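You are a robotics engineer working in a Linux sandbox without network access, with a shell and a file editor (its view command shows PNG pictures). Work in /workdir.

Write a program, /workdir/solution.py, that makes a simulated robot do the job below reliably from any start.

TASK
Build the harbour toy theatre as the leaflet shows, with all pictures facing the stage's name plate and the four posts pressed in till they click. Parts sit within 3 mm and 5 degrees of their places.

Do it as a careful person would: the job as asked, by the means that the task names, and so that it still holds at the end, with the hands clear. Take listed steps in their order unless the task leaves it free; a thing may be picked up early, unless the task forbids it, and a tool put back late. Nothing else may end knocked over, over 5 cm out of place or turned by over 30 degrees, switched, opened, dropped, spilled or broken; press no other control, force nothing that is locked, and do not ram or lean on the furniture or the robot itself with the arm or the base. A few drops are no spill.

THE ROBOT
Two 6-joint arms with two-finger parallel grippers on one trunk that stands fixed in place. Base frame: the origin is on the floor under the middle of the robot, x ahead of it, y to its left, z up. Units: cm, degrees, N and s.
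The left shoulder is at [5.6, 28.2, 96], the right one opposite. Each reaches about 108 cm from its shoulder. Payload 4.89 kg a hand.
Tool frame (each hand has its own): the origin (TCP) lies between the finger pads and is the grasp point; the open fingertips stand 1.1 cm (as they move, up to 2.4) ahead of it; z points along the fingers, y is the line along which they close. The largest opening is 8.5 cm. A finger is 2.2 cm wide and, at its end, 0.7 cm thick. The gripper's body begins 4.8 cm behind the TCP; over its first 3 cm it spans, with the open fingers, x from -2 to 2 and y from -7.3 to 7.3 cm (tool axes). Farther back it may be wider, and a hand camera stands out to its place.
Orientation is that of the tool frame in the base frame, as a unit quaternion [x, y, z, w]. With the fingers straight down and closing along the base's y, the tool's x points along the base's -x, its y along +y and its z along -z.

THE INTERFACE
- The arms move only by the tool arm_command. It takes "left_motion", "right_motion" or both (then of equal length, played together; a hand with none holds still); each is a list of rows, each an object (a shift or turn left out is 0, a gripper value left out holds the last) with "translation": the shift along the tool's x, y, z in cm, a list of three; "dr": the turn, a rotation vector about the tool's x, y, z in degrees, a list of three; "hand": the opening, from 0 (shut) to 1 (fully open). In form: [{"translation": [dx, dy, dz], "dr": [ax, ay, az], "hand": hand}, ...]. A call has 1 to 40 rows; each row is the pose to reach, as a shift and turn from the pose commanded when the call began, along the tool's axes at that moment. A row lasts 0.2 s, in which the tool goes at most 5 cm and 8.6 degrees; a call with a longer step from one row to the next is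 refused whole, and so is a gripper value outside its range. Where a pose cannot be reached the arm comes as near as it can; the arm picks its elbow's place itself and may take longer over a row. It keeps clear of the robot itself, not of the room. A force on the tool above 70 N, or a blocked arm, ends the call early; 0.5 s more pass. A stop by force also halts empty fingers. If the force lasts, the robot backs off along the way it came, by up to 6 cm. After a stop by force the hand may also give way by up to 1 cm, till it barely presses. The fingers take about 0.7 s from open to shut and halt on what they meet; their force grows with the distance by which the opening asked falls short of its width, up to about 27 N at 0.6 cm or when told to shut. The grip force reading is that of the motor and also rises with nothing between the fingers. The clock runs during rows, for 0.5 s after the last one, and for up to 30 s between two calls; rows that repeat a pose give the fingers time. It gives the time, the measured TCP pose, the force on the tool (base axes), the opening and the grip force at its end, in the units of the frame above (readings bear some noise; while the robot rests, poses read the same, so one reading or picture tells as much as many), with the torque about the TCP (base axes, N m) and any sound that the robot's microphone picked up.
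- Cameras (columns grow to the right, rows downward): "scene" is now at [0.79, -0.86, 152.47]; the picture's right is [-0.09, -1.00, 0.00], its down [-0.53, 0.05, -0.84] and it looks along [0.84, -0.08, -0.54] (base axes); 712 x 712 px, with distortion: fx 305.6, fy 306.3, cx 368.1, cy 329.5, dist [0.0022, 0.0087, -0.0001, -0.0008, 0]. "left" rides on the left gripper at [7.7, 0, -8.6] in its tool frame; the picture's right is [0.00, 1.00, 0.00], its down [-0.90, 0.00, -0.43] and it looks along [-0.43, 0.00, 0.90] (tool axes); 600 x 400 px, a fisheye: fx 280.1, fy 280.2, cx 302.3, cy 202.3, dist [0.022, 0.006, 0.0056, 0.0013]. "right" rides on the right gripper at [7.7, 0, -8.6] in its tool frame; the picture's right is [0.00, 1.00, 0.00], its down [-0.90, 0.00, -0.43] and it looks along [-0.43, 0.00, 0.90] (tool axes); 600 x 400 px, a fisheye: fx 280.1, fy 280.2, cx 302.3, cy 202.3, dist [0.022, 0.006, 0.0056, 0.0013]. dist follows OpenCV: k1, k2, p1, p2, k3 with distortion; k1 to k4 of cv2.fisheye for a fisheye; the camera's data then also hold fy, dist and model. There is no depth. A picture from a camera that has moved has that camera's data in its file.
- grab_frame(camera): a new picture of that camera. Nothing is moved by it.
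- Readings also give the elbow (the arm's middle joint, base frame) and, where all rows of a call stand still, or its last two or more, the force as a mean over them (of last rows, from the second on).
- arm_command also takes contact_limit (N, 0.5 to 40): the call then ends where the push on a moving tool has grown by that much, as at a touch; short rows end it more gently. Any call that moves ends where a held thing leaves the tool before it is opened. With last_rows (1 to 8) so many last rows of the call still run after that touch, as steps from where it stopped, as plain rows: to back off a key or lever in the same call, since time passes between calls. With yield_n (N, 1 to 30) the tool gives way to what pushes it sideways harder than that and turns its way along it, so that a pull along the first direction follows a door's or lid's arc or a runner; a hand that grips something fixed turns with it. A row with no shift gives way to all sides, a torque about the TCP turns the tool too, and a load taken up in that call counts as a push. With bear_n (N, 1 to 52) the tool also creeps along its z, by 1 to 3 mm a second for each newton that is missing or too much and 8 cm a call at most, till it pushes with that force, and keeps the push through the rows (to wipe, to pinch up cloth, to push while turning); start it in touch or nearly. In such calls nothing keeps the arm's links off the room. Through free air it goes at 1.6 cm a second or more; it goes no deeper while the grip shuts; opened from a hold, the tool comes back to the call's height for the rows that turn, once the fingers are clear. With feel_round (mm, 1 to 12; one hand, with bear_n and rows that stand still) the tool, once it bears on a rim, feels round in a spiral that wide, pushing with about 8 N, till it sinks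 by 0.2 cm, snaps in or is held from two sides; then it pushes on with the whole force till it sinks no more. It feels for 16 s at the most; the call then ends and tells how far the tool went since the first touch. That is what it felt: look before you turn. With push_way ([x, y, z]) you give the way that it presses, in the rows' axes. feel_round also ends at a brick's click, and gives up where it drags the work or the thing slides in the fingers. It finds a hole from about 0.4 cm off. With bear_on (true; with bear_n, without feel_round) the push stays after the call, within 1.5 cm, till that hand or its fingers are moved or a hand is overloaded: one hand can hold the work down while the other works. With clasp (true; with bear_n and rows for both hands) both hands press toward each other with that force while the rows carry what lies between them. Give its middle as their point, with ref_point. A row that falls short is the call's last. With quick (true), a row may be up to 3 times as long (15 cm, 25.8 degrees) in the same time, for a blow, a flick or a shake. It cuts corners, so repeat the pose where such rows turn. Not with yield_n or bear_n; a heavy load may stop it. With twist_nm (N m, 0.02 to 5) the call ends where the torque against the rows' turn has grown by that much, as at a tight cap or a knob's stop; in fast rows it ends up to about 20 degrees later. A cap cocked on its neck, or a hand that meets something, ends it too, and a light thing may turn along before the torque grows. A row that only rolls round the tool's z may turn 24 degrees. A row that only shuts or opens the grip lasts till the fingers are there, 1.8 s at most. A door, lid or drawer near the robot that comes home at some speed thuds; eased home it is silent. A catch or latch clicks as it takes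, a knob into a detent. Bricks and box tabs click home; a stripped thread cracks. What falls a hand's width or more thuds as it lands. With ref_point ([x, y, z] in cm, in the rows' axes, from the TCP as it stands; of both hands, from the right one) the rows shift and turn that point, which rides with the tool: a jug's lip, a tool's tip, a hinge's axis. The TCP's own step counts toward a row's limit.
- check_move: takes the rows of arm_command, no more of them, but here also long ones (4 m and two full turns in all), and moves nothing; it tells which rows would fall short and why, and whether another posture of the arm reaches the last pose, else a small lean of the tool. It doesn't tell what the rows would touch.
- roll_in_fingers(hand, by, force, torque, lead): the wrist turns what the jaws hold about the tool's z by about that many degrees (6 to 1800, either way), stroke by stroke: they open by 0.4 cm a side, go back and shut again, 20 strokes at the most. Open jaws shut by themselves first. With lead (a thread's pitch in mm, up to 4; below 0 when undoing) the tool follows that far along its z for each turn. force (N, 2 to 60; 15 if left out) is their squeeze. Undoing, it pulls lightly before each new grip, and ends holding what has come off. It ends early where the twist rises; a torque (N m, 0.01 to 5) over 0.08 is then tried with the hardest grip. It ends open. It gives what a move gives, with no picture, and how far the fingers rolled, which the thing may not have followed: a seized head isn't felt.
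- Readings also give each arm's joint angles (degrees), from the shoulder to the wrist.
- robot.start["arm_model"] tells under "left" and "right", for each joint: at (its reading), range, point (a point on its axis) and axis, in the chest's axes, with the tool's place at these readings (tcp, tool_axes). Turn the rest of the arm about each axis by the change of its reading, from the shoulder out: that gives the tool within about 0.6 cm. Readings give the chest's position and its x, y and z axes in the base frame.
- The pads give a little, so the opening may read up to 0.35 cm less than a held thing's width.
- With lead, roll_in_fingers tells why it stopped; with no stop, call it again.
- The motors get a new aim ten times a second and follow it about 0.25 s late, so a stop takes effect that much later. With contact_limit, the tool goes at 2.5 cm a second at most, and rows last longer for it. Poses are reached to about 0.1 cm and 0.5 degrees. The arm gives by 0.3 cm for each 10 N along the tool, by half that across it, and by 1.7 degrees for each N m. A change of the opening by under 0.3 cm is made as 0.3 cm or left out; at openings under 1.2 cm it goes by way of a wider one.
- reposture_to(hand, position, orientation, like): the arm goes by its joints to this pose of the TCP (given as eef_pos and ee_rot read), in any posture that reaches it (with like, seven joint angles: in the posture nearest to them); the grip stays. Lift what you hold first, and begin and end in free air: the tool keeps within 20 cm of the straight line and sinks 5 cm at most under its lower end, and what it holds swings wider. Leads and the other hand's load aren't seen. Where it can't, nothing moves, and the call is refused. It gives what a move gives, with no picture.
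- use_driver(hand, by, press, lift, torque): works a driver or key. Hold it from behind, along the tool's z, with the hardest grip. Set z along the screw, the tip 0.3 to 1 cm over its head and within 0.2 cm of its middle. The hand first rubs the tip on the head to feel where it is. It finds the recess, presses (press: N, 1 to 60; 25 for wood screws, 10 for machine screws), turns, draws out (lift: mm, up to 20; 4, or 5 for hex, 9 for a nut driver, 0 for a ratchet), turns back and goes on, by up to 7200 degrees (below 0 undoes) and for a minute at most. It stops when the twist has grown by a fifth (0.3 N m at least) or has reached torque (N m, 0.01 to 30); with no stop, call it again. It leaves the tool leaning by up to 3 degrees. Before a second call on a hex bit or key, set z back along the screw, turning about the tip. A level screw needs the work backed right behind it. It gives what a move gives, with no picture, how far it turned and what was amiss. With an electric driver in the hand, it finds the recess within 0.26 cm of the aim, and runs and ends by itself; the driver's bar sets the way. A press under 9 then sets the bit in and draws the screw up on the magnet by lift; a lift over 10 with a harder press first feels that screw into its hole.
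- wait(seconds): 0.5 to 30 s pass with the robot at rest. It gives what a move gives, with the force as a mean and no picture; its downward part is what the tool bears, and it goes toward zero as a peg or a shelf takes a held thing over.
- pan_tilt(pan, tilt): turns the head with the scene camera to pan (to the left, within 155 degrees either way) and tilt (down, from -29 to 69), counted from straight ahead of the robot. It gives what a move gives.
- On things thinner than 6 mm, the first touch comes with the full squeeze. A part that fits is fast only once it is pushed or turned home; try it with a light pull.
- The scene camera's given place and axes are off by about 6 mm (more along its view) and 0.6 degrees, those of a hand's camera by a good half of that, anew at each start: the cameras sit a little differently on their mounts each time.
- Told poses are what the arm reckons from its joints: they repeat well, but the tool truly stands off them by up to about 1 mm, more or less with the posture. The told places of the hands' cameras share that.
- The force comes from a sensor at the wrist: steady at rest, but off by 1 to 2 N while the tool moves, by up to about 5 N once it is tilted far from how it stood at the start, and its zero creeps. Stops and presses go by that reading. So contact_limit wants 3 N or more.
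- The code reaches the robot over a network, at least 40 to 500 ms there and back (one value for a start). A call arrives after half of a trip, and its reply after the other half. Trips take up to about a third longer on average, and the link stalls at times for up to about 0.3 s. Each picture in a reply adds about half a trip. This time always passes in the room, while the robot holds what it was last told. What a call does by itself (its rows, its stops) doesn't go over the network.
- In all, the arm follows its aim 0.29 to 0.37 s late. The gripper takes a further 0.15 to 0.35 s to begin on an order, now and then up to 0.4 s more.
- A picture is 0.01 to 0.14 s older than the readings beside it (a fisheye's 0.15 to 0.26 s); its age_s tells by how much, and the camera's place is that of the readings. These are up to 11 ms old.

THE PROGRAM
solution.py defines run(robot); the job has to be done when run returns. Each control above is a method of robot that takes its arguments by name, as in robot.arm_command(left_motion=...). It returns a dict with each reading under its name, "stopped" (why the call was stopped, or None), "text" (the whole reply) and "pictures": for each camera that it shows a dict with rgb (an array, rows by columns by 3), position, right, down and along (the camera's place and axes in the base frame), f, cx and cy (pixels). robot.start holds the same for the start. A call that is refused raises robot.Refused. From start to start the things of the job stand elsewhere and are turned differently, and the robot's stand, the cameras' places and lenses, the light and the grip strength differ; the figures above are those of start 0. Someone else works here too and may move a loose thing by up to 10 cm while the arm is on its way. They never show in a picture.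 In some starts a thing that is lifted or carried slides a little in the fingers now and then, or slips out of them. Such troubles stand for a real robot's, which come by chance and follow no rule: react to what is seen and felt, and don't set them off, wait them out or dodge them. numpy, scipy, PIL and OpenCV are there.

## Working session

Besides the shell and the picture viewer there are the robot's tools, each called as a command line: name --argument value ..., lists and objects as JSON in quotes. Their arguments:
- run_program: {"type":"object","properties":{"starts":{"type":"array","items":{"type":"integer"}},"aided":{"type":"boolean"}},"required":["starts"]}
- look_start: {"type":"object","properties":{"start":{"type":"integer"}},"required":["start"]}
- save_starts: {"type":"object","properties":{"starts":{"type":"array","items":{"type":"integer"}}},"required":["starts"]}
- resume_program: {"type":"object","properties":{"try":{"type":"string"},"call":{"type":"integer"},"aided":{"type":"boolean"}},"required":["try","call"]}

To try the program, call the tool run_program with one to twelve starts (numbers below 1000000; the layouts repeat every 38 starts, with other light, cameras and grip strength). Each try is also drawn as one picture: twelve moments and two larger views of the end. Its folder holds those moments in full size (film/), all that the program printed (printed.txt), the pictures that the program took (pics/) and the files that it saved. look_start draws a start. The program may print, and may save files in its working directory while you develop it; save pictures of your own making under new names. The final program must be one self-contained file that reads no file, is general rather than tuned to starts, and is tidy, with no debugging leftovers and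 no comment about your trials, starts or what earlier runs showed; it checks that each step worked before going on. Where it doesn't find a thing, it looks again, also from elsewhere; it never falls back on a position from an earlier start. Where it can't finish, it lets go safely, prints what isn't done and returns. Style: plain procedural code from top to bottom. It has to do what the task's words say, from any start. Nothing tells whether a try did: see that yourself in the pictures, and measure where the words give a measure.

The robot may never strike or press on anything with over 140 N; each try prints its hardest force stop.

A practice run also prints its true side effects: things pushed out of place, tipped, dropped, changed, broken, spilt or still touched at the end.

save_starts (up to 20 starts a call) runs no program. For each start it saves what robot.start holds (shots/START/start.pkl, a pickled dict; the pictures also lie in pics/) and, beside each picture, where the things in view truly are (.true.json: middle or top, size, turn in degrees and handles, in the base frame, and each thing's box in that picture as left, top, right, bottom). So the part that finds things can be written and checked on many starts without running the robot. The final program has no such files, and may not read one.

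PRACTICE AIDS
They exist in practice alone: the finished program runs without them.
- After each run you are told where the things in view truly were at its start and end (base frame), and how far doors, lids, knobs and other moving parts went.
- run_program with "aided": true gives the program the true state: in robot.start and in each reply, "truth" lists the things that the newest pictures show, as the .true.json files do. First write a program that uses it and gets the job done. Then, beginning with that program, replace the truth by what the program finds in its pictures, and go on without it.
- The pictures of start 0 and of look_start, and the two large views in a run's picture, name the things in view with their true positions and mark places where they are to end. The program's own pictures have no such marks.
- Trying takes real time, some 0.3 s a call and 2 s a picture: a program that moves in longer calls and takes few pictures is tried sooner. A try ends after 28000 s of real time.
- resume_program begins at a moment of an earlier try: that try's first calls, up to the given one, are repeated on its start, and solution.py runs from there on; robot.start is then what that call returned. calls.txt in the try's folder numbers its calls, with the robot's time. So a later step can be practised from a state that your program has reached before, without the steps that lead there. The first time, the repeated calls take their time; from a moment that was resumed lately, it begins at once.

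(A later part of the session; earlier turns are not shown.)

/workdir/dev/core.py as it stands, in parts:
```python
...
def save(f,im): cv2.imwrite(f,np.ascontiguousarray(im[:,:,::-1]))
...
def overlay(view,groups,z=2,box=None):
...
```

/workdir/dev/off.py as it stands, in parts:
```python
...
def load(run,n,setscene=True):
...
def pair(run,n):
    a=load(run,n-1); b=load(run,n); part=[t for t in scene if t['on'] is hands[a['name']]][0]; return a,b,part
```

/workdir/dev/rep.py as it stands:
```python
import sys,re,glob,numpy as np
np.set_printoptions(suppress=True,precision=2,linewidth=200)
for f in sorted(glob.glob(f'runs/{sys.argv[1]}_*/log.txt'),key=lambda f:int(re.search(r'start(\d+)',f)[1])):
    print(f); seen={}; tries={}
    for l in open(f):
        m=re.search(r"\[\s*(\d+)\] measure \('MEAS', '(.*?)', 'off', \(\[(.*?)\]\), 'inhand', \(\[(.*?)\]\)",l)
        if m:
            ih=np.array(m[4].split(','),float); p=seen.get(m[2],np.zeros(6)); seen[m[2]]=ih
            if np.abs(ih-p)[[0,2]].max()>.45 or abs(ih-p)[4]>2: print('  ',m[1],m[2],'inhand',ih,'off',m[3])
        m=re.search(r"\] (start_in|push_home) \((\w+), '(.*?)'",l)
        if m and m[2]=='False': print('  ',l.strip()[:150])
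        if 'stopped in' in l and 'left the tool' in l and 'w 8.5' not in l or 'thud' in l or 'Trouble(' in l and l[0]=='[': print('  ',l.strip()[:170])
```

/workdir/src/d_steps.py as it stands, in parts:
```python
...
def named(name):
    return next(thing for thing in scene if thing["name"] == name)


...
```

run_program --starts '[9,10,11,12,13,14,15,16,17,18,19,20]' --aided true

```text
start 9: the program ran to its end; ended at 1121 s after 468 calls; force stops 0; side effects: none; picture: runs/019_start9/film.png
truly, at the start (base frame, cm): toy theatre stage middle [93.2, -2.1, 75.0], turned -89.0 degrees; low wave flat middle [80.6, 26.6, 76.8], turned -83.0 degrees; sailing boat flat middle [87.6, 27.5, 80.5], turned -83.0 degrees; high wave flat middle [77.1, 26.2, 78.0], turned -83.0 degrees; harbour houses flat middle [84.1, 27.1, 79.9], turned -83.0 degrees; lighthouse hill flat middle [91.0, 28.0, 81.7], turned -83.0 degrees; night sky flat middle [94.5, 28.4, 82.4], turned -83.0 degrees; blue side rail middle [81.3, -28.2, 74.8], turned -77.0 degrees; blue side rail middle [86.9, -35.5, 74.8], turned -89.0 degrees; plain back beam middle [91.9, -33.5, 74.8], turned -90.0 degrees; sunburst front beam middle [96.9, -33.5, 76.6], turned -90.0 degrees; red theatre post middle [76.5, -24.5, 83.7], turned -90.0 degrees; red theatre post middle [76.5, -30.5, 83.7], turned -90.0 degrees; red theatre post middle [76.5, -36.5, 83.7], turned -90.0 degrees; red theatre post middle [76.5, -42.5, 83.7], turned -90.0 degrees
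truly, at the end (base frame, cm): toy theatre stage middle [64.2, -3.1, 75.0], turned -90.0 degrees; low wave flat middle [59.0, -3.1, 77.0], turned -91.0 degrees; sailing boat flat middle [61.1, -3.0, 80.7], turned -90.0 degrees; high wave flat middle [63.2, -3.1, 78.2], turned -90.0 degrees; harbour houses flat middle [65.3, -3.0, 80.1], turned -90.0 degrees; lighthouse hill flat middle [67.4, -3.2, 81.9], turned -91.0 degrees; night sky flat middle [69.1, -3.1, 82.6], turned -90.0 degrees; blue side rail middle [64.4, 7.5, 91.5], turned -1.0 degrees; blue side rail middle [64.1, -13.6, 91.5], turned 0.0 degrees; plain back beam middle [70.1, -3.2, 92.4], turned 90.0 degrees; sunburst front beam middle [58.5, -3.1, 94.2], turned -90.0 degrees; red theatre post middle [58.5, 7.5, 84.1], turned -91.0 degrees; red theatre post middle [70.1, 7.4, 84.1], turned -91.0 degrees; red theatre post middle [58.4, -13.5, 84.1], turned 90.0 degrees; red theatre post middle [70.0, -13.6, 84.1], turned 89.0 degrees
[ 68] stage [ 64.53  -2.63  75.99 -90.36]
[468] DONE

start 10: the program ran to its end; ended at 294 s after 115 calls; force stops 0; side effects: theatre boat is still touched; picture: runs/019_start10/film.png
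truly, at the start (base frame, cm): toy theatre stage middle [84.2, 1.9, 75.0], turned -163.0 degrees; low wave flat middle [85.5, 25.9, 76.8], turned -77.0 degrees; sailing boat flat middle [92.3, 27.5, 80.5], turned -77.0 degrees; high wave flat middle [82.1, 25.1, 78.0], turned -77.0 degrees; harbour houses flat middle [88.9, 26.7, 79.9], turned -77.0 degrees; lighthouse hill flat middle [95.7, 28.3, 81.7], turned -77.0 degrees; night sky flat middle [99.1, 29.1, 82.4], turned -77.0 degrees; blue side rail middle [86.9, -26.5, 74.8], turned -91.0 degrees; blue side rail middle [91.9, -30.5, 74.8], turned -89.0 degrees; plain back beam middle [96.9, -28.5, 74.8], turned -90.0 degrees; sunburst front beam middle [101.9, -28.5, 76.6], turned -90.0 degrees; red theatre post middle [81.5, -19.5, 83.7], turned -90.0 degrees; red theatre post middle [81.5, -25.5, 83.7], turned -90.0 degrees; red theatre post middle [81.5, -31.5, 83.7], turned -90.0 degrees; red theatre post middle [81.5, -37.5, 83.7], turned -90.0 degrees; scenery holder middle [90.6, 27.1, 74.9], turned -77.0 degrees
truly, at the end (base frame, cm): toy theatre stage middle [64.1, -2.4, 75.0], turned -164.0 degrees; low wave flat middle [62.7, 2.6, 77.0], turned -164.0 degrees; sailing boat flat middle [63.2, 0.6, 94.9], turned -164.0 degrees; high wave flat middle [81.9, 25.0, 78.0], turned -77.0 degrees; harbour houses flat middle [88.8, 26.7, 79.9], turned -77.0 degrees; lighthouse hill flat middle [95.6, 28.3, 81.7], turned -77.0 degrees; night sky flat middle [99.0, 29.1, 82.4], turned -77.0 degrees; blue side rail middle [86.9, -26.5, 74.8], turned -91.0 degrees; blue side rail middle [91.9, -30.5, 74.8], turned -89.0 degrees; plain back beam middle [96.9, -28.5, 74.8], turned -90.0 degrees; sunburst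 front beam middle [101.9, -28.5, 76.6], turned -90.0 degrees; red theatre post middle [81.5, -19.5, 83.7], turned -90.0 degrees; red theatre post middle [81.5, -25.5, 83.7], turned -90.0 degrees; red theatre post middle [81.5, -31.5, 83.7], turned -90.0 degrees; red theatre post middle [81.5, -37.5, 83.7], turned -90.0 degrees; theatre frame tray middle [91.5, -28.5, 74.8], turned -90.0 degrees
[ 68] stage [  64.18   -2.42   75.98 -163.83]
[112] Trouble("the sailing boat isn't to be seen in the fingers")

start 11: the program ran to its end; ended at 1028 s after 484 calls; force stops 0; side effects: none; picture: runs/019_start11/film.png
truly, at the start (base frame, cm): toy theatre stage middle [87.4, 2.4, 75.0], turned -94.0 degrees; low wave flat middle [79.8, 29.8, 76.8], turned -79.0 degrees; sailing boat flat middle [86.7, 31.1, 80.5], turned -79.0 degrees; high wave flat middle [76.4, 29.1, 78.0], turned -79.0 degrees; harbour houses flat middle [83.2, 30.5, 79.9], turned -79.0 degrees; lighthouse hill flat middle [90.1, 31.8, 81.7], turned -79.0 degrees; night sky flat middle [93.6, 32.5, 82.4], turned -79.0 degrees; blue side rail middle [82.2, -26.9, 74.8], turned -94.0 degrees; blue side rail middle [86.8, -26.2, 74.8], turned -94.0 degrees; plain back beam middle [92.1, -29.4, 74.8], turned -93.0 degrees; sunburst front beam middle [97.1, -29.6, 76.6], turned -93.0 degrees; red theatre post middle [77.1, -19.7, 83.7], turned -93.0 degrees; red theatre post middle [76.9, -25.7, 83.7], turned -93.0 degrees; red theatre post middle [76.6, -31.7, 83.7], turned -93.0 degrees; red theatre post middle [76.3, -37.7, 83.7], turned -93.0 degrees; theatre frame tray middle [86.7, -29.1, 74.8], turned -93.0 degrees
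truly, at the end (base frame, cm): toy theatre stage middle [62.9, -1.4, 75.0], turned -94.0 degrees; low wave flat middle [57.6, -1.0, 77.0], turned -94.0 degrees; sailing boat flat middle [59.7, -1.2, 80.7], turned -94.0 degrees; high wave flat middle [61.8, -1.4, 78.2], turned -94.0 degrees; harbour houses flat middle [63.9, -1.5, 80.1], turned -94.0 degrees; lighthouse hill flat middle [66.0, -1.7, 81.9], turned -94.0 degrees; night sky flat middle [67.7, -1.8, 82.6], turned -94.0 degrees; blue side rail middle [63.7, 9.1, 91.5], turned -5.0 degrees; blue side rail middle [62.2, -11.8, 91.5], turned -4.0 degrees; plain back beam middle [68.7, -1.8, 92.4], turned 86.0 degrees; sunburst front beam middle [57.1, -1.0, 94.2], turned -94.0 degrees; red theatre post middle [57.9, 9.5, 84.1], turned -94.0 degrees; red theatre post middle [69.4, 8.7, 84.1], turned -93.0 degrees; red theatre post middle [56.3, -11.4, 84.1], turned 86.0 degrees; red theatre post middle [67.9, -12.3, 84.1], turned 85.0 degrees
[ 69] stage [ 63.23  -0.94  75.95 -95.09]
[484] DONE

start 12: the program ran to its end; ended at 935 s after 375 calls; force stops 0; side effects: frame tray is still touched; picture: runs/019_start12/film.png
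truly, at the start (base frame, cm): toy theatre stage middle [78.8, -1.0, 75.0], turned 138.0 degrees; low wave flat middle [80.7, 26.2, 76.8], turned -87.0 degrees; sailing boat flat middle [87.7, 26.5, 80.5], turned -87.0 degrees; high wave flat middle [77.2, 26.1, 78.0], turned -87.0 degrees; harbour houses flat middle [84.2, 26.4, 79.9], turned -87.0 degrees; lighthouse hill flat middle [91.2, 26.7, 81.7], turned -87.0 degrees; night sky flat middle [94.7, 26.8, 82.4], turned -87.0 degrees; blue side rail middle [81.9, -31.5, 74.8], turned -91.0 degrees; blue side rail middle [86.9, -35.5, 74.8], turned -89.0 degrees; plain back beam middle [91.9, -33.5, 74.8], turned -90.0 degrees; sunburst front beam middle [96.9, -33.5, 76.6], turned -90.0 degrees; red theatre post middle [76.5, -24.5, 83.7], turned -90.0 degrees; red theatre post middle [76.5, -30.5, 83.7], turned -90.0 degrees; red theatre post middle [76.5, -36.5, 83.7], turned -90.0 degrees; red theatre post middle [76.5, -42.5, 83.7], turned -90.0 degrees; theatre frame tray middle [86.5, -33.5, 74.8], turned -90.0 degrees
truly, at the end (base frame, cm): toy theatre stage middle [64.2, -2.6, 75.0], turned 138.0 degrees; low wave flat middle [67.6, 1.4, 77.0], turned 138.0 degrees; sailing boat flat middle [66.2, -0.2, 80.7], turned 138.0 degrees; high wave flat middle [64.9, -1.9, 78.2], turned 138.0 degrees; harbour houses flat middle [63.4, -3.4, 80.1], turned 138.0 degrees; lighthouse hill flat middle [62.0, -4.9, 81.9], turned 138.0 degrees; night sky flat middle [60.4, -6.8, 82.6], turned 138.0 degrees; blue side rail middle [80.2, -37.5, 74.8], turned -92.0 degrees; blue side rail middle [86.9, -35.5, 74.8], turned -89.0 degrees; plain back beam middle [91.9, -33.5, 74.8], turned -90.0 degrees; sunburst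 front beam middle [96.9, -33.5, 76.6], turned -90.0 degrees; red theatre post middle [60.2, 8.7, 84.1], turned -42.0 degrees; red theatre post middle [52.5, 0.1, 84.1], turned -42.0 degrees; red theatre post middle [75.8, -5.3, 84.1], turned 138.0 degrees; red theatre post middle [68.1, -13.9, 84.1], turned 138.0 degrees; theatre frame tray middle [86.5, -33.5, 74.8], turned -90.0 degrees
[ 67] stage [ 64.18  -2.67  76.   137.69]
[372] Trouble('the fingers met something above the rail 1')

start 13: the program crashed; ended at 562 s after 236 calls; force stops 0; side effects: theatre sky is still touched; picture: runs/019_start13/film.png
truly, at the start (base frame, cm): toy theatre stage middle [84.2, -8.2, 75.0], turned -30.0 degrees; low wave flat middle [80.6, 19.9, 76.8], turned -97.0 degrees; sailing boat flat middle [87.5, 19.1, 80.5], turned -97.0 degrees; high wave flat middle [77.1, 20.3, 78.0], turned -97.0 degrees; harbour houses flat middle [84.0, 19.5, 79.9], turned -97.0 degrees; lighthouse hill flat middle [91.0, 18.7, 81.7], turned -97.0 degrees; night sky flat middle [94.5, 18.3, 82.4], turned -97.0 degrees; blue side rail middle [81.8, -37.1, 74.8], turned -92.0 degrees; blue side rail middle [86.8, -41.2, 74.8], turned -90.0 degrees; plain back beam middle [91.8, -39.3, 74.8], turned -91.0 degrees; sunburst front beam middle [96.8, -39.4, 76.6], turned -91.0 degrees; red theatre post middle [76.6, -30.0, 83.7], turned -91.0 degrees; red theatre post middle [76.5, -36.0, 83.7], turned -91.0 degrees; red theatre post middle [76.3, -42.0, 83.7], turned -91.0 degrees; red theatre post middle [76.2, -48.0, 83.7], turned -91.0 degrees; theatre frame tray middle [86.4, -39.2, 74.8], turned -91.0 degrees
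truly, at the end (base frame, cm): toy theatre stage middle [64.6, -3.1, 75.0], turned -28.0 degrees; low wave flat middle [62.2, -7.8, 77.0], turned -28.0 degrees; sailing boat flat middle [63.2, -5.9, 80.7], turned -28.0 degrees; high wave flat middle [64.2, -4.1, 78.2], turned -27.0 degrees; harbour houses flat middle [65.1, -2.2, 80.1], turned -28.0 degrees; lighthouse hill flat middle [66.1, -0.4, 81.9], turned -28.0 degrees; night sky flat middle [91.5, 19.0, 82.4], turned -96.0 degrees; blue side rail middle [81.8, -37.1, 74.8], turned -92.0 degrees; plain back beam middle [91.8, -39.3, 74.8], turned -91.0 degrees; sunburst front beam middle [96.8, -39.4, 76.6], turned -91.0 degrees; red theatre post middle [76.6, -30.0, 83.7], turned -91.0 degrees; red theatre post middle [76.5, -36.0, 83.7], turned -91.0 degrees; red theatre post middle [76.3, -42.0, 83.7], turned -91.0 degrees; red theatre post middle [76.2, -48.0, 83.7], turned -91.0 degrees; scenery holder middle [83.1, 20.0, 74.9], turned -96.0 degrees; yellow t-shirt middle [82.9, 51.2, 77.8], its own corners (two of the hem, then the upper outer ends) [[77.2, 51.6, 74.5], [81.0, 51.0, 74.5], [85.4, 41.6, 74.5], [78.2, 59.1, 74.5]], the middle of its top edge [92.4, 50.5, 74.5], 20% lying open
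[ 74] stage [ 64.52  -3.03  75.82 -27.98]
[234] Trouble('the fingers met something above the night sky')
Traceback (most recent call last):
  File "solution.py", line 1200, in run
    checkpoint(f'{i}_{f.__name__}',i); f(*a)
                                       ~^^^^
  File "solution.py", line 1033, in set_flat
    install("left", flat, 1.5)
    ~~~~~~~^^^^^^^^^^^^^^^^^^^
  File "solution.py", line 1016, in install
    take(side, part, opening)
    ~~~~^^^^^^^^^^^^^^^^^^^^^
  File "solution.py", line 897, in take
    raise Trouble(f"the fingers met something above the {part['name']}")
<run_path>.Trouble: the fingers met something above the night sky

During handling of the above exception, another exception occurred:

Traceback (most recent call last):
  File "solution.py", line 1202, in run
    except Exception as e: L(_tb.format_exc()); P(repr(e)[:200]); look('scene'); look('left'); look('right')
                                                                                 ~~~~^^^^^^^^
  File "solution.py", line 1168, in look
    v=_look(name); v['n']=_D['n']
  File "solution.py", line 530, in look
    return make_view(name, robot.grab_frame(camera=name)["pictures"][name], grippers)
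                           ~~~~~~~~~~~~~~~~^^^^^^^^^^^^^
  File "solution.py", line 1146, in f
    _truth(out.get('truth') or [])
    ~~~~~~^^^^^^^^^^^^^^^^^^^^^^^^
  File "solution.py", line 1122, in _truth
    d=min([np.linalg.norm(c-np.array(o['centre']))+abs(t['tilt']-o['tilt'])/10 for o in old] or [0])
                                                       ~^^^^^^^^
KeyError: 'tilt'

start 14: the program ran to its end; ended at 1006 s after 466 calls; force stops 0; side effects: none; picture: runs/019_start14/film.png
truly, at the start (base frame, cm): toy theatre stage middle [86.7, -7.3, 75.0], turned -148.0 degrees; low wave flat middle [79.9, 21.3, 76.8], turned -90.0 degrees; sailing boat flat middle [86.9, 21.4, 80.5], turned -90.0 degrees; high wave flat middle [76.4, 21.3, 78.0], turned -90.0 degrees; harbour houses flat middle [83.4, 21.4, 79.9], turned -90.0 degrees; lighthouse hill flat middle [90.4, 21.4, 81.7], turned -90.0 degrees; night sky flat middle [93.9, 21.4, 82.4], turned -90.0 degrees; blue side rail middle [81.9, -36.5, 74.8], turned -91.0 degrees; blue side rail middle [86.9, -40.5, 74.8], turned -89.0 degrees; plain back beam middle [91.9, -38.5, 74.8], turned -90.0 degrees; sunburst front beam middle [96.9, -38.5, 76.6], turned -90.0 degrees; red theatre post middle [76.5, -29.5, 83.7], turned -90.0 degrees; red theatre post middle [76.5, -35.5, 83.7], turned -90.0 degrees; red theatre post middle [76.5, -41.5, 83.7], turned -90.0 degrees; red theatre post middle [76.5, -47.5, 83.7], turned -90.0 degrees; scenery holder middle [85.2, 21.4, 74.9], turned -90.0 degrees
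truly, at the end (base frame, cm): toy theatre stage middle [64.8, -3.0, 75.0], turned -150.0 degrees; low wave flat middle [62.1, 1.5, 77.0], turned -150.0 degrees; sailing boat flat middle [63.1, -0.4, 80.7], turned -150.0 degrees; high wave flat middle [64.3, -2.1, 78.2], turned -150.0 degrees; harbour houses flat middle [65.3, -3.9, 80.1], turned -150.0 degrees; lighthouse hill flat middle [66.3, -5.8, 81.9], turned -150.0 degrees; night sky flat middle [67.4, -7.6, 82.6], turned -150.0 degrees; blue side rail middle [73.8, 2.2, 91.5], turned -60.0 degrees; blue side rail middle [55.7, -8.3, 91.5], turned -60.0 degrees; plain back beam middle [67.8, -8.1, 92.4], turned 30.0 degrees; sunburst front beam middle [61.8, 2.0, 94.2], turned -150.0 degrees; red theatre post middle [52.8, -3.3, 84.1], turned 30.0 degrees; red theatre post middle [70.9, 7.3, 84.1], turned 30.0 degrees; red theatre post middle [58.6, -13.3, 84.1], turned 30.0 degrees; red theatre post middle [76.7, -2.8, 84.1], turned 31.0 degrees
[ 68] stage [  64.7    -2.83   75.97 -149.82]
[466] DONE

start 15: the program ran to its end; ended at 862 s after 386 calls; force stops 0; side effects: none; picture: runs/019_start15/film.png
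truly, at the start (base frame, cm): toy theatre stage middle [85.5, -4.7, 75.0], turned -180.0 degrees; low wave flat middle [85.2, 26.5, 76.8], turned -86.0 degrees; sailing boat flat middle [92.2, 27.0, 80.5], turned -86.0 degrees; high wave flat middle [81.8, 26.3, 78.0], turned -86.0 degrees; harbour houses flat middle [88.7, 26.8, 79.9], turned -86.0 degrees; lighthouse hill flat middle [95.7, 27.2, 81.7], turned -86.0 degrees; night sky flat middle [99.2, 27.4, 82.4], turned -86.0 degrees; blue side rail middle [85.7, -33.1, 74.8], turned 87.0 degrees; blue side rail middle [92.1, -28.5, 74.8], turned 91.0 degrees; plain back beam middle [97.0, -33.3, 74.8], turned -88.0 degrees; sunburst front beam middle [102.0, -33.1, 76.6], turned -88.0 degrees; red theatre post middle [81.3, -24.7, 83.7], turned -88.0 degrees; red theatre post middle [81.5, -30.7, 83.7], turned -88.0 degrees; red theatre post middle [81.7, -36.7, 83.7], turned -88.0 degrees; red theatre post middle [81.8, -42.7, 83.7], turned -88.0 degrees; scenery holder middle [90.5, 26.9, 74.9], turned -86.0 degrees
truly, at the end (base frame, cm): toy theatre stage middle [64.2, -3.0, 75.0], turned -180.0 degrees; low wave flat middle [64.2, 2.3, 77.0], turned -180.0 degrees; sailing boat flat middle [64.1, 0.1, 80.7], turned -180.0 degrees; high wave flat middle [64.2, -2.0, 78.2], turned -180.0 degrees; harbour houses flat middle [64.2, -4.1, 80.1], turned -180.0 degrees; lighthouse hill flat middle [64.2, -6.2, 81.9], turned -180.0 degrees; night sky flat middle [64.2, -8.3, 82.6], turned -180.0 degrees; blue side rail middle [79.2, -12.0, 74.4], turned 176.0 degrees; blue side rail middle [92.0, -28.5, 74.8], turned 91.0 degrees; plain back beam middle [97.0, -33.2, 74.8], turned -88.0 degrees; sunburst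 front beam middle [102.0, -33.1, 76.6], turned -88.0 degrees; red theatre post middle [53.7, 2.8, 84.1], turned 0.0 degrees; red theatre post middle [53.7, -8.8, 84.1], turned 0.0 degrees; red theatre post middle [74.7, 2.8, 84.1], turned 0.0 degrees; red theatre post middle [74.7, -8.8, 84.1], turned 0.0 degrees; theatre frame tray middle [91.6, -33.4, 74.8], turned -88.0 degrees
[ 69] stage [  64.21   -3.08   75.97 -179.81]
[383] Trouble('the right arm fell short of [75. -3. 99.]: stopped in row 5 (right hand): the held thing left the tool; the commanded pose is now the measured one')

start 16: the program ran to its end; ended at 1069 s after 477 calls; force stops 0; side effects: none; picture: runs/019_start16/film.png
truly, at the start (base frame, cm): toy theatre stage middle [79.6, -2.2, 75.0], turned 30.0 degrees; low wave flat middle [80.7, 25.3, 76.8], turned -97.0 degrees; sailing boat flat middle [87.6, 24.4, 80.5], turned -97.0 degrees; high wave flat middle [77.2, 25.7, 78.0], turned -97.0 degrees; harbour houses flat middle [84.1, 24.8, 79.9], turned -97.0 degrees; lighthouse hill flat middle [91.1, 23.9, 81.7], turned -97.0 degrees; night sky flat middle [94.6, 23.5, 82.4], turned -97.0 degrees; blue side rail middle [81.9, -30.4, 74.8], turned -94.0 degrees; blue side rail middle [86.7, -34.6, 74.8], turned -92.0 degrees; plain back beam middle [91.7, -32.9, 74.8], turned -93.0 degrees; sunburst front beam middle [96.7, -33.2, 76.6], turned -93.0 degrees; red theatre post middle [76.8, -23.1, 83.7], turned -93.0 degrees; red theatre post middle [76.5, -29.1, 83.7], turned -93.0 degrees; red theatre post middle [76.2, -35.1, 83.7], turned -93.0 degrees; red theatre post middle [75.9, -41.1, 83.7], turned -93.0 degrees; scenery holder middle [85.9,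 24.6, 74.9], turned -97.0 degrees
truly, at the end (base frame, cm): toy theatre stage middle [65.1, -2.9, 75.0], turned 29.0 degrees; low wave flat middle [67.7, -7.5, 77.0], turned 30.0 degrees; sailing boat flat middle [66.7, -5.7, 80.7], turned 29.0 degrees; high wave flat middle [65.7, -3.8, 78.2], turned 29.0 degrees; harbour houses flat middle [64.6, -2.0, 80.1], turned 29.0 degrees; lighthouse hill flat middle [63.6, -0.2, 81.9], turned 29.0 degrees; night sky flat middle [62.6, 1.7, 82.6], turned 29.0 degrees; blue side rail middle [56.0, -8.0, 91.5], turned -61.0 degrees; blue side rail middle [74.3, 2.3, 91.5], turned -61.0 degrees; plain back beam middle [62.3, 2.2, 92.4], turned 29.0 degrees; sunburst front beam middle [68.0, -8.0, 94.2], turned 30.0 degrees; red theatre post middle [53.1, -3.0, 84.1], turned 30.0 degrees; red theatre post middle [71.4, 7.3, 84.1], turned 29.0 degrees; red theatre post middle [58.8, -13.1, 84.1], turned 30.0 degrees; red theatre post middle [77.1, -2.8, 84.1], turned 29.0 degrees
[ 67] stage [65.1  -2.77 76.   29.05]
[477] DONE

start 17: the program ran to its end; ended at 1262 s after 467 calls; force stops 0; side effects: none; picture: runs/019_start17/film.png
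truly, at the start (base frame, cm): toy theatre stage middle [80.3, 4.5, 75.0], turned 171.0 degrees; low wave flat middle [79.5, 31.2, 76.8], turned -86.0 degrees; sailing boat flat middle [86.5, 31.6, 80.5], turned -86.0 degrees; high wave flat middle [76.0, 30.9, 78.0], turned -86.0 degrees; harbour houses flat middle [83.0, 31.4, 79.9], turned -86.0 degrees; lighthouse hill flat middle [90.0, 31.9, 81.7], turned -86.0 degrees; night sky flat middle [93.5, 32.1, 82.4], turned -86.0 degrees; blue side rail middle [81.8, -26.9, 74.8], turned -94.0 degrees; blue side rail middle [86.6, -31.2, 74.8], turned -92.0 degrees; plain back beam middle [91.7, -29.4, 74.8], turned -93.0 degrees; sunburst front beam middle [96.7, -29.7, 76.6], turned -93.0 degrees; red theatre post middle [76.7, -19.7, 83.7], turned -93.0 degrees; red theatre post middle [76.5, -25.7, 83.7], turned -93.0 degrees; red theatre post middle [76.2, -31.7, 83.7], turned -93.0 degrees; red theatre post middle [75.9, -37.7, 83.7], turned -93.0 degrees; theatre frame tray middle [86.3, -29.2, 74.8], turned -93.0 degrees
truly, at the end (base frame, cm): toy theatre stage middle [64.4, -0.9, 75.0], turned 171.0 degrees; low wave flat middle [65.1, 4.3, 77.0], turned 171.0 degrees; sailing boat flat middle [64.9, 2.2, 80.7], turned 171.0 degrees; high wave flat middle [64.6, 0.2, 78.2], turned 171.0 degrees; harbour houses flat middle [64.2, -1.9, 80.1], turned 171.0 degrees; lighthouse hill flat middle [63.8, -4.0, 81.9], turned 171.0 degrees; night sky flat middle [63.7, -5.7, 82.6], turned 171.0 degrees; blue side rail middle [74.7, -2.5, 91.5], turned 82.0 degrees; blue side rail middle [54.0, 0.6, 91.5], turned 81.0 degrees; plain back beam middle [63.5, -6.7, 92.4], turned -9.0 degrees; sunburst front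 beam middle [65.3, 4.9, 94.2], turned 171.0 degrees; red theatre post middle [54.9, 6.4, 84.1], turned -9.0 degrees; red theatre post middle [53.1, -5.0, 84.1], turned -9.0 degrees; red theatre post middle [75.6, 3.3, 84.1], turned 171.0 degrees; red theatre post middle [73.9, -8.2, 84.1], turned 171.0 degrees
[ 68] stage [ 64.51  -0.82  75.85 170.92]
[467] DONE

start 18: the program ran to its end; ended at 1024 s after 430 calls; force stops 0; side effects: none; picture: runs/019_start18/film.png
truly, at the start (base frame, cm): toy theatre stage middle [82.8, -2.0, 75.0], turned 4.0 degrees; low wave flat middle [80.1, 24.8, 76.8], turned -88.0 degrees; sailing boat flat middle [87.1, 25.1, 80.5], turned -88.0 degrees; high wave flat middle [76.6, 24.7, 78.0], turned -88.0 degrees; harbour houses flat middle [83.6, 24.9, 79.9], turned -88.0 degrees; lighthouse hill flat middle [90.6, 25.2, 81.7], turned -88.0 degrees; night sky flat middle [94.1, 25.3, 82.4], turned -88.0 degrees; blue side rail middle [81.9, -39.1, 74.8], turned 92.0 degrees; blue side rail middle [86.9, -35.5, 74.8], turned -89.0 degrees; plain back beam middle [91.9, -33.5, 74.8], turned -90.0 degrees; sunburst front beam middle [96.9, -33.5, 76.6], turned -90.0 degrees; red theatre post middle [76.5, -24.5, 83.7], turned -90.0 degrees; red theatre post middle [76.5, -30.5, 83.7], turned -90.0 degrees; red theatre post middle [76.5, -36.5, 83.7], turned -90.0 degrees; red theatre post middle [76.5, -42.5, 83.7], turned -90.0 degrees; scenery holder middle [85.3, 25.0, 74.9], turned -88.0 degrees
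truly, at the end (base frame, cm): toy theatre stage middle [64.6, -2.8, 75.0], turned 3.0 degrees; low wave flat middle [64.9, -8.0, 77.0], turned 3.0 degrees; sailing boat flat middle [64.8, -5.9, 80.7], turned 3.0 degrees; high wave flat middle [64.7, -3.8, 78.2], turned 3.0 degrees; harbour houses flat middle [64.6, -1.7, 80.1], turned 3.0 degrees; lighthouse hill flat middle [64.4, 0.4, 81.9], turned 3.0 degrees; night sky flat middle [64.3, 2.5, 82.6], turned 3.0 degrees; blue side rail middle [54.2, -3.4, 91.5], turned -87.0 degrees; blue side rail middle [75.1, -2.3, 91.5], turned 93.0 degrees; plain back beam middle [91.9, -33.5, 74.8], turned -90.0 degrees; sunburst front beam middle [96.8, -33.5, 76.6], turned -91.0 degrees; red theatre post middle [53.8, 2.5, 84.1], turned 4.0 degrees; red theatre post middle [54.4, -9.1, 84.1], turned 2.0 degrees; red theatre post middle [74.8, 3.6, 84.1], turned 3.0 degrees; red theatre post middle [75.4, -8.0, 84.1], turned 2.0 degrees; toy theatre leaflet middle [113.9, -33.3, 87.3], turned -90.0 degrees
[ 69] stage [64.61 -2.7  76.03  2.84]
[427] Trouble('the right arm fell short of [ 96. -34. 100.]: stopped in row 5 (right hand): the held thing left the tool; the commanded pose is now the measured one')

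start 19: the program ran to its end; ended at 1112 s after 463 calls; force stops 0; side effects: none; picture: runs/019_start19/film.png
truly, at the start (base frame, cm): toy theatre stage middle [82.4, 4.0, 75.0], turned 180.0 degrees; low wave flat middle [79.9, 27.2, 76.8], turned -94.0 degrees; sailing boat flat middle [86.9, 26.7, 80.5], turned -94.0 degrees; high wave flat middle [76.4, 27.5, 78.0], turned -94.0 degrees; harbour houses flat middle [83.4, 26.9, 79.9], turned -94.0 degrees; lighthouse hill flat middle [90.4, 26.4, 81.7], turned -94.0 degrees; night sky flat middle [93.9, 26.1, 82.4], turned -94.0 degrees; blue side rail middle [81.9, -31.5, 74.8], turned -91.0 degrees; blue side rail middle [86.9, -35.5, 74.8], turned -89.0 degrees; plain back beam middle [91.9, -33.5, 74.8], turned -90.0 degrees; sunburst front beam middle [96.9, -33.5, 76.6], turned -90.0 degrees; red theatre post middle [76.5, -24.5, 83.7], turned -90.0 degrees; red theatre post middle [76.5, -30.5, 83.7], turned -90.0 degrees; red theatre post middle [76.5, -36.5, 83.7], turned -90.0 degrees; red theatre post middle [76.5, -42.5, 83.7], turned -90.0 degrees; theatre frame tray middle [86.5, -33.5, 74.8], turned -90.0 degrees
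truly, at the end (base frame, cm): toy theatre stage middle [64.8, -2.7, 75.0], turned 179.0 degrees; low wave flat middle [64.9, 2.5, 77.0], turned 179.0 degrees; sailing boat flat middle [64.8, 0.4, 80.7], turned 179.0 degrees; high wave flat middle [64.9, -1.7, 78.2], turned 179.0 degrees; harbour houses flat middle [64.8, -3.8, 80.1], turned 179.0 degrees; lighthouse hill flat middle [64.7, -5.9, 81.9], turned 179.0 degrees; night sky flat middle [64.7, -8.0, 82.6], turned 179.0 degrees; blue side rail middle [75.4, -2.9, 91.5], turned 89.0 degrees; blue side rail middle [54.3, -2.6, 91.5], turned 89.0 degrees; plain back beam middle [64.8, -8.6, 92.4], turned -1.0 degrees; sunburst front beam middle [65.0, 3.1, 94.2], turned 179.0 degrees; red theatre post middle [54.4, 3.3, 84.1], turned -1.0 degrees; red theatre post middle [54.2, -8.3, 84.1], turned -1.0 degrees; red theatre post middle [75.4, 2.9, 84.1], turned -1.0 degrees; red theatre post middle [75.2, -8.7, 84.1], turned -1.0 degrees
[ 74] stage [ 64.68  -2.78  75.91 178.99]
[463] DONE

start 20: the program ran to its end; ended at 498 s after 230 calls; force stops 0; side effects: theatre sky is still touched; picture: runs/019_start20/film.png
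truly, at the start (base frame, cm): toy theatre stage middle [85.8, 3.3, 75.0], turned -174.0 degrees; low wave flat middle [84.9, 28.6, 76.8], turned -90.0 degrees; sailing boat flat middle [91.9, 28.6, 80.5], turned -90.0 degrees; high wave flat middle [81.4, 28.6, 78.0], turned -90.0 degrees; harbour houses flat middle [88.4, 28.6, 79.9], turned -90.0 degrees; lighthouse hill flat middle [95.4, 28.6, 81.7], turned -90.0 degrees; night sky flat middle [98.9, 28.6, 82.4], turned -90.0 degrees; blue side rail middle [87.0, -29.5, 74.8], turned -99.0 degrees; blue side rail middle [91.4, -34.2, 74.8], turned -97.0 degrees; plain back beam middle [96.6, -32.9, 74.8], turned -98.0 degrees; sunburst front beam middle [101.6, -33.5, 76.6], turned -98.0 degrees; red theatre post middle [82.6, -21.8, 83.7], turned -98.0 degrees; red theatre post middle [81.8, -27.8, 83.7], turned -98.0 degrees; red theatre post middle [80.9, -33.7, 83.7], turned -98.0 degrees; red theatre post middle [80.1, -39.7, 83.7], turned -98.0 degrees; scenery holder middle [90.1, 28.6, 74.9], turned -90.0 degrees
truly, at the end (base frame, cm): toy theatre stage middle [64.1, -2.9, 75.0], turned -175.0 degrees; low wave flat middle [63.6, 2.3, 77.0], turned -175.0 degrees; sailing boat flat middle [63.7, 0.2, 80.7], turned -175.0 degrees; high wave flat middle [64.0, -1.9, 78.2], turned -175.0 degrees; harbour houses flat middle [64.2, -4.0, 80.1], turned -175.0 degrees; lighthouse hill flat middle [64.4, -6.1, 81.9], turned -175.0 degrees; night sky flat middle [94.1, 29.3, 82.4], turned -90.0 degrees; blue side rail middle [87.0, -29.5, 74.8], turned -99.0 degrees; blue side rail middle [91.4, -34.2, 74.8], turned -97.0 degrees; plain back beam middle [96.6, -32.9, 74.8], turned -98.0 degrees; sunburst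 front beam middle [101.6, -33.5, 76.6], turned -98.0 degrees; red theatre post middle [82.6, -21.8, 83.7], turned -98.0 degrees; red theatre post middle [81.8, -27.8, 83.7], turned -98.0 degrees; red theatre post middle [80.9, -33.7, 83.7], turned -98.0 degrees; red theatre post middle [80.1, -39.7, 83.7], turned -98.0 degrees; scenery holder middle [85.0, 29.3, 74.9], turned -90.0 degrees
[ 68] stage [  64.35   -3.03   76.12 -174.3 ]
[227] Trouble('the fingers met something above the night sky')
```

```bash
cd /workdir && python3 dev/rep.py 019 | cut -c1-210; for s in 13 20; do grep -B7 -m1 "Traceback" runs/019_start$s/log.txt | cut -c1-250; done
```

```text
runs/019_start9/log.txt
runs/019_start10/log.txt
   [112] Trouble("the sailing boat isn't to be seen in the fingers")
runs/019_start11/log.txt
   150 high wave inhand [-0.16 -0.03  0.3   0.    2.17  0.  ] off -0.14, -0.07,  0.53,  0.46,  2.13, -0.03
   [150] push_home (False, 'high wave', 'off', ([-0.14, -0.07,  0.53,  0.46,  2.13, -0.03]), 'F', [-0.09, -0.04, 2.57])
runs/019_start12/log.txt
   [372] Trouble('the fingers met something above the rail 1')
runs/019_start13/log.txt
   89 low wave inhand [ 0.04 -0.03 -0.29  0.01  2.77  0.02] off -0.11, -0.11, 10.  , -0.19,  2.81, -0.37
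   118 sailing boat inhand [-0.34 -0.03 -0.54  0.    1.71 -0.  ] off -0.31, -0.05, 13.68, -0.15,  1.61, -0.33
   [234] Trouble('the fingers met something above the night sky')
runs/019_start14/log.txt
runs/019_start15/log.txt
   [383] arm_command r {} [79.28, -15.9, 99.11] F [-0.1, 0.6, -0.2] w 0.0 stopped in row 5 (right hand): the held thing left the tool; the commanded  heard: thud  HELD [  0.
   <run_path>.Trouble: the right arm fell short of [75. -3. 99.]: stopped in row 5 (right hand): the held thing left the tool; the commanded pose is now the measured one
   [383] Trouble('the right arm fell short of [75. -3. 99.]: stopped in row 5 (right hand): the held thing left the tool; the commanded pose is now the measured one')
runs/019_start16/log.txt
runs/019_start17/log.txt
runs/019_start18/log.txt
   [427] arm_command r {} [96.39, -33.55, 92.38] F [0.2, 0.5, 0.0] w 0.0 stopped in row 5 (right hand): the held thing left the tool; the commanded    HELD [  0.   -1.4 -14.
   <run_path>.Trouble: the right arm fell short of [ 96. -34. 100.]: stopped in row 5 (right hand): the held thing left the tool; the commanded pose is now the measured one
   [427] Trouble('the right arm fell short of [ 96. -34. 100.]: stopped in row 5 (right hand): the held thing left the tool; the commanded pose is now the measured one')
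runs/019_start19/log.txt
   422 sunburst beam inhand [-0.    0.05 -0.53 -0.    0.32  0.02] off  0.1 ,  0.34,  4.48, -0.34,  0.45,  0.3 
runs/019_start20/log.txt
   [227] Trouble('the fingers met something above the night sky')
[232] align ([232], [('holder', ([ 83.1 ,  19.96,  74.02, -96.52,   0.08,   0.27]))], ([0.61]))
[232] search holder 0.75 [ 83.08  19.98  74.   -96.41   0.     0.  ]
[232] align ([232], [('holder', ([ 83.1 ,  19.96,  74.02, -96.52,   0.08,   0.27]))], ([0.61]))
[232] refit ('REFIT', 'holder', 0.68, [232])
[232] align ([232], [('night sky', ([ 91.79,  18.95,  74.66, -96.71,   0.09,  -0.38]))], ([0.08]))
[233] arm_command l {} [91.86, 18.88, 93.6] F [-0.1, -0.13, -0.25] w 1.41    t 558.5
[234] arm_command l {'contact_limit': 8} [91.9, 18.91, 92.65] F [0.1, -0.6, 0.9] w 1.41 stopped in row 2 (left hand): the force on the tool changed by as much as w   t 560.3
[234] Traceback (most recent call last):
[225] align ([225], [('holder', ([ 85.05,  29.12,  74.07, -89.83,  -0.07,  -0.22]))], ([0.63]))
[225] search holder 0.65 [ 85.02  28.96  74.   -90.3    0.     0.  ]
[225] align ([225], [('holder', ([ 85.05,  29.12,  74.07, -89.83,  -0.07,  -0.22]))], ([0.63]))
[225] refit ('REFIT', 'holder', 0.66, [225])
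[225] align ([225], [('night sky', ([ 93.8 ,  29.13,  74.63, -89.77,  -0.07,  -0.4 ]))], ([0.27]))
[226] arm_command l {} [93.96, 29.13, 93.6] F [-0.05, 0.56, 0.13] w 1.4    t 495.4
[227] arm_command l {'contact_limit': 8} [93.98, 29.14, 92.63] F [0.7, -0.6, 1.6] w 1.4 stopped in row 2 (left hand): the force on the tool changed by as much as w   t 497.1
[227] Traceback (most recent call last):
```

```bash
cd /workdir && for s in 10 12; do grep -B22 -m1 "Traceback" runs/019_start$s/log.txt | cut -c1-230; echo; done; for s in 15 18; do grep -B9 -m1 "Traceback" runs/019_start$s/log.txt | cut -c1-290; echo; done
```

```text
[102] arm_command l {} [91.46, 30.03, 89.9] F [-0.25, 0.38, 0.25] w 1.4    t 268.8
[103] arm_command l {'contact_limit': 8} [91.33, 30.05, 85.57] F [0.17, 0.15, 0.39] w 1.4    t 271.9
[104] arm_command l {} [91.33, 30.05, 85.57] F [0.15, 0.14, 0.44] w 0.38    t 274.1
[105] arm_command r {} [69.03, -16.81, 99.37] F [0.8, 0.84, 0.21] w 8.5    HELD [ 0.1 -0.  -0.1] tilt 1 t 275.9
[106] arm_command l {} [91.38, 30.05, 87.6] F [-0.2, -0.04, -0.57] w 0.38    HELD [ 0.2  0.  -0.1] tilt 1 t 277.9
[107] arm_command l {} [91.42, 30.05, 99.79] F [-0.17, 0.05, -0.4] w 0.38    HELD [ 0.2 -0.  -0.1] tilt 1 t 280.6
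[108] TRUTHMOVE sailing boat flat [80.4, 24.7, 94.7] -77.0 1 by 12.0
[108] arm_command l {} [79.73, 27.38, 99.75] F [-0.06, 0.01, -0.36] w 0.38    HELD [ 0.2 -0.  -0.1] tilt 1 t 283.0
[109] arm_command l {} [79.74, 27.37, 99.83] F [0.23, -0.2, -0.49] w 0.38    HELD [ 0.2 -0.  -0.1] tilt 1 t 284.8
[110] TRUTHMOVE sailing boat flat [63.2, 0.6, 94.9] -164.0 0 by 29.7
[110] arm_command l {} [65.82, 1.34, 99.9] F [-0.13, 0.4, -0.35] w 0.38    HELD [ 0.1 -0.  -0.1] tilt 0 t 289.8
[112] align ([111, 112], [('stage', ([  64.19,   -2.36,   75.91, -164.01,    0.03,   -0.03]))], ([0.85]))
[112] align ([111, 112], [('stage', ([  64.19,   -2.36,   75.91, -164.01,    0.03,   -0.03]))], ([0.85]))
[112] search stage 0.8 [  64.16   -2.31   76.   -163.98    0.      0.  ]
[112] align ([111, 112], [('stage', ([  64.19,   -2.36,   75.91, -164.01,    0.03,   -0.03]))], ([0.85]))
[112] refit ('REFIT', 'stage', 0.83, [111, 112])
[112] align ([111, 112], [('sailing boat', ([  63.07,    0.64,   88.72, -164.02,   -1.72,   -0.01]))], ([0.25]))
[112] align ([111, 112], [('sailing boat', ([  63.42,    0.74,   88.69, -164.02,   -1.78,   -0.01]))], ([0.27]))
[112] search sailing boat 0.63 [  63.35    0.63   88.91 -164.02   -0.83   -0.02]
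[112] align ([111, 112], [('sailing boat', ([  63.04,    0.63,   88.7 , -164.02,   -1.81,   -0.01]))], ([0.25]))
[112] refit ('REFIT', 'sailing boat', 0.44, [111, 112])
[112] align ([111, 112], [('stage', ([  64.19,   -2.37,   75.91, -164.  ,    0.06,   -0.07])), ('sailing boat', ([  63.63,    0.81,   88.67, -164.02,   -2.03,   -0.01]))], ([0.86, 0.27]))
[112] Traceback (most recent call last):

[368] align ([368], [('tray', ([ 86.49, -33.51,  74.13, -90.09,   0.05,   0.33]))], ([0.52]))
[368] search tray 0.58 [ 86.37 -33.44  74.   -91.12   0.     0.  ]
[368] align ([368], [('tray', ([ 86.49, -33.51,  74.13, -90.09,   0.05,   0.33]))], ([0.52]))
[368] refit ('REFIT', 'tray', 0.55, [368])
[368] align ([368], [('rail 1', ([ 81.94, -31.62,  74.49, -91.08,   0.06,   0.33]))], ([0.]))
[368] align ([368], [('rail 1', ([ 81.68, -31.58,  74.49, -91.32,   0.06,   0.33]))], ([0.]))
[368] search rail 1 0.8 [ 80.35 -37.28  74.48 -92.34   0.07   0.33]
[368] align ([368], [('rail 1', ([ 80.24, -37.51,  74.47, -92.05,   0.06,   0.33]))], ([0.53]))
[368] refit ('REFIT', 'rail 1', 0.71, [368])
[369] arm_command r {'contact_limit': 10} [80.17, -37.52, 79.05] F [1.4, 0.0, -0.53] w 3.43    t 928.6
[370] align ([370], [('tray', ([ 86.51, -33.48,  74.15, -90.01,   0.09,   0.2 ]))], ([0.61]))
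[370] align ([370], [('tray', ([ 86.51, -33.48,  74.15, -90.01,   0.09,   0.2 ]))], ([0.62]))
[370] search tray 0.84 [ 86.49 -33.51  74.   -89.01   0.     0.  ]
[370] align ([370], [('tray', ([ 86.51, -33.48,  74.15, -90.01,   0.09,   0.2 ]))], ([0.62]))
[370] refit ('REFIT', 'tray', 0.74, [370])
[370] align ([370], [('rail 1', ([ 80.28, -37.48,  74.45, -91.81,   0.13,   0.2 ]))], ([0.59]))
[370] align ([370], [('rail 1', ([ 80.28, -37.48,  74.45, -91.81,   0.13,   0.2 ]))], ([0.59]))
[370] search rail 1 0.87 [ 80.27 -37.4   74.5  -91.97   0.1    0.2 ]
[370] align ([370], [('rail 1', ([ 80.28, -37.48,  74.45, -91.81,   0.13,   0.2 ]))], ([0.59]))
[370] refit ('REFIT', 'rail 1', 0.74, [370])
[371] arm_command r {} [80.3, -37.49, 78.69] F [0.99, -0.1, -0.1] w 3.43    t 932.1
[372] arm_command r {'contact_limit': 8} [80.36, -37.52, 77.86] F [2.3, -0.3, -0.2] w 3.43 stopped in row 3 (right hand): the force on the tool changed by as much as    t 933.8
[372] Traceback (most recent call last):

[378] arm_command r {} [85.64, -33.03, 77.22] F [-1.46, 0.89, 6.68] w 2.01    t 847.0
[379] arm_command l {} [59.47, 7.53, 104.74] F [0.41, 2.46, 0.7] w 8.51    HELD [ 0.1  0.  -0.4] tilt 0 t 850.1
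[380] arm_command r {} [85.57, -33.05, 78.87] F [0.15, 0.91, -0.31] w 2.01    HELD [ 0.   0.  -0.3] tilt 0 t 851.8
[381] TRUTHMOVE blue side rail [85.6, -33.2, 96.7] 87.0 0 by 20.2
[381] arm_command r {} [85.59, -33.12, 99.05] F [-0.18, 0.75, -0.43] w 2.01    HELD [ -5.    6.  -22.2] tilt 0 t 854.6
[382] TRUTHMOVE blue side rail [80.1, -18.1, 96.8] 178.0 0 by 16.1
[382] arm_command r {} [80.06, -18.07, 99.16] F [-0.2, 0.7, -0.72] w 2.01    HELD [ 0.  -0.  -0.3] tilt 0 t 859.5
[383] TRUTHMOVE blue side rail [79.2, -12.0, 74.4] 176.0 0 by 20.9
[383] arm_command r {} [79.28, -15.9, 99.11] F [-0.1, 0.6, -0.2] w 0.0 stopped in row 5 (right hand): the held thing left the tool; the commanded  heard: thud  HELD [  0.6   3.7 -22.7] tilt 0 t 861.1
[383] Traceback (most recent call last):

[421] search sunburst beam 0.9 [ 96.94 -33.54  74.37 -89.98   0.09  -0.1 ]
[421] align ([421], [('sunburst beam', ([ 96.95, -33.53,  74.36, -89.97,   0.1 ,  -0.09]))], ([0.54]))
[421] refit ('REFIT', 'sunburst beam', 0.7, [421])
[422] arm_command r {} [96.3, -33.56, 82.2] F [0.06, 0.42, 0.0] w 1.8    t 1010.2
[423] arm_command r {'contact_limit': 8} [96.31, -33.56, 78.12] F [0.33, 0.34, -0.22] w 1.8    t 1013.3
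[424] arm_command r {} [96.3, -33.55, 78.12] F [0.42, 0.28, -0.16] w 0.4    t 1015.8
[425] arm_command l {} [61.79, 8.88, 106.85] F [0.89, -3.09, 1.57] w 8.53    HELD [-0.1 -0.1  0.1] tilt 0 t 1019.1
[426] arm_command r {} [96.3, -33.56, 80.13] F [-0.06, 0.19, -1.18] w 0.4    HELD [-0.1 -0.1 -0. ] tilt 0 t 1021.0
[427] arm_command r {} [96.39, -33.55, 92.38] F [0.2, 0.5, 0.0] w 0.0 stopped in row 5 (right hand): the held thing left the tool; the commanded    HELD [  0.   -1.4 -14.3] tilt 0 t 1022.7
[427] Traceback (most recent call last):
```

```bash
cd /workdir && cat > dev/lean.py <<'EOF'
import pickle,glob,sys,re,numpy as np
np.set_printoptions(suppress=True,precision=2,linewidth=200)
names=['low wave','sailing','high wave','harbour','lighthouse','night']
for run in sys.argv[1:]:
    cks={int(f.split('/')[-1][:3]):f.split('/')[-1][4:-4] for f in glob.glob(f'runs/{run}/ck/*')}
    last={}; print(run)
    for f in sorted(glob.glob(f'runs/{run}/v/*.pkl')):
        D=pickle.load(open(f,'rb')); T=D['truth'] or []; n=int(f[-7:-4])
        st=[t for t in T if 'stage' in t['name']]
        if not st: continue
        st=st[0]; a=np.radians(st['yaw']); R=np.array([[np.cos(a),np.sin(a)],[-np.sin(a),np.cos(a)]])
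        on={t['name']:t['on'] for t in D['scene']}
        for i,nm in enumerate(names):
            t=[t for t in T if nm in t['name']]
            if t and [v for k,v in on.items() if nm in k][0]=='stage':
                d=R@(np.array(t[0]['centre'][:2])-st['centre'][:2])-(0,(i-2.5)*2.1); k=t[0]['tilt']
                if nm not in last and k>0 or nm in last and abs(k-last[nm])>=1: print('  ',n,cks[max(c for c in cks if c<=n)],nm,'tilt',k,'off',d)
                last[nm]=k
EOF
python3 dev/lean.py 019_start9 019_start11 019_start17 019_start14 019_start16 019_start19
```

```text
019_start9
   240 6_set_flat night tilt 2 off [ 0.   -0.25]
   269 9_set_post night tilt 3 off [ 0.   -0.45]
019_start11
   252 6_set_flat night tilt 3 off [-0.02 -0.43]
019_start17
   241 6_set_flat night tilt 3 off [-0.04 -0.5 ]
019_start14
019_start16
019_start19
```

```bash
cd /workdir && cat > dev/t9.py <<'EOF'
exec(open('/workdir/dev/off.py').read())
a,b,part=pair('019_start10',112)
i1=np.hstack([overlay(v,[[part]],2,(100,0,500,400)) for v in (a,b)])
a=load('019_start13',230); b=load('019_start13',232)
i2=np.hstack([overlay(v,[[named('night sky')]],2,(100,0,500,400)) for v in (a,b)])
save('/workdir/dev/o.png',cv2.resize(np.vstack([i1,i2]),None,fx=.8,fy=.8,interpolation=cv2.INTER_AREA))
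EOF
python3 dev/t9.py
```

```text
(no output)
```

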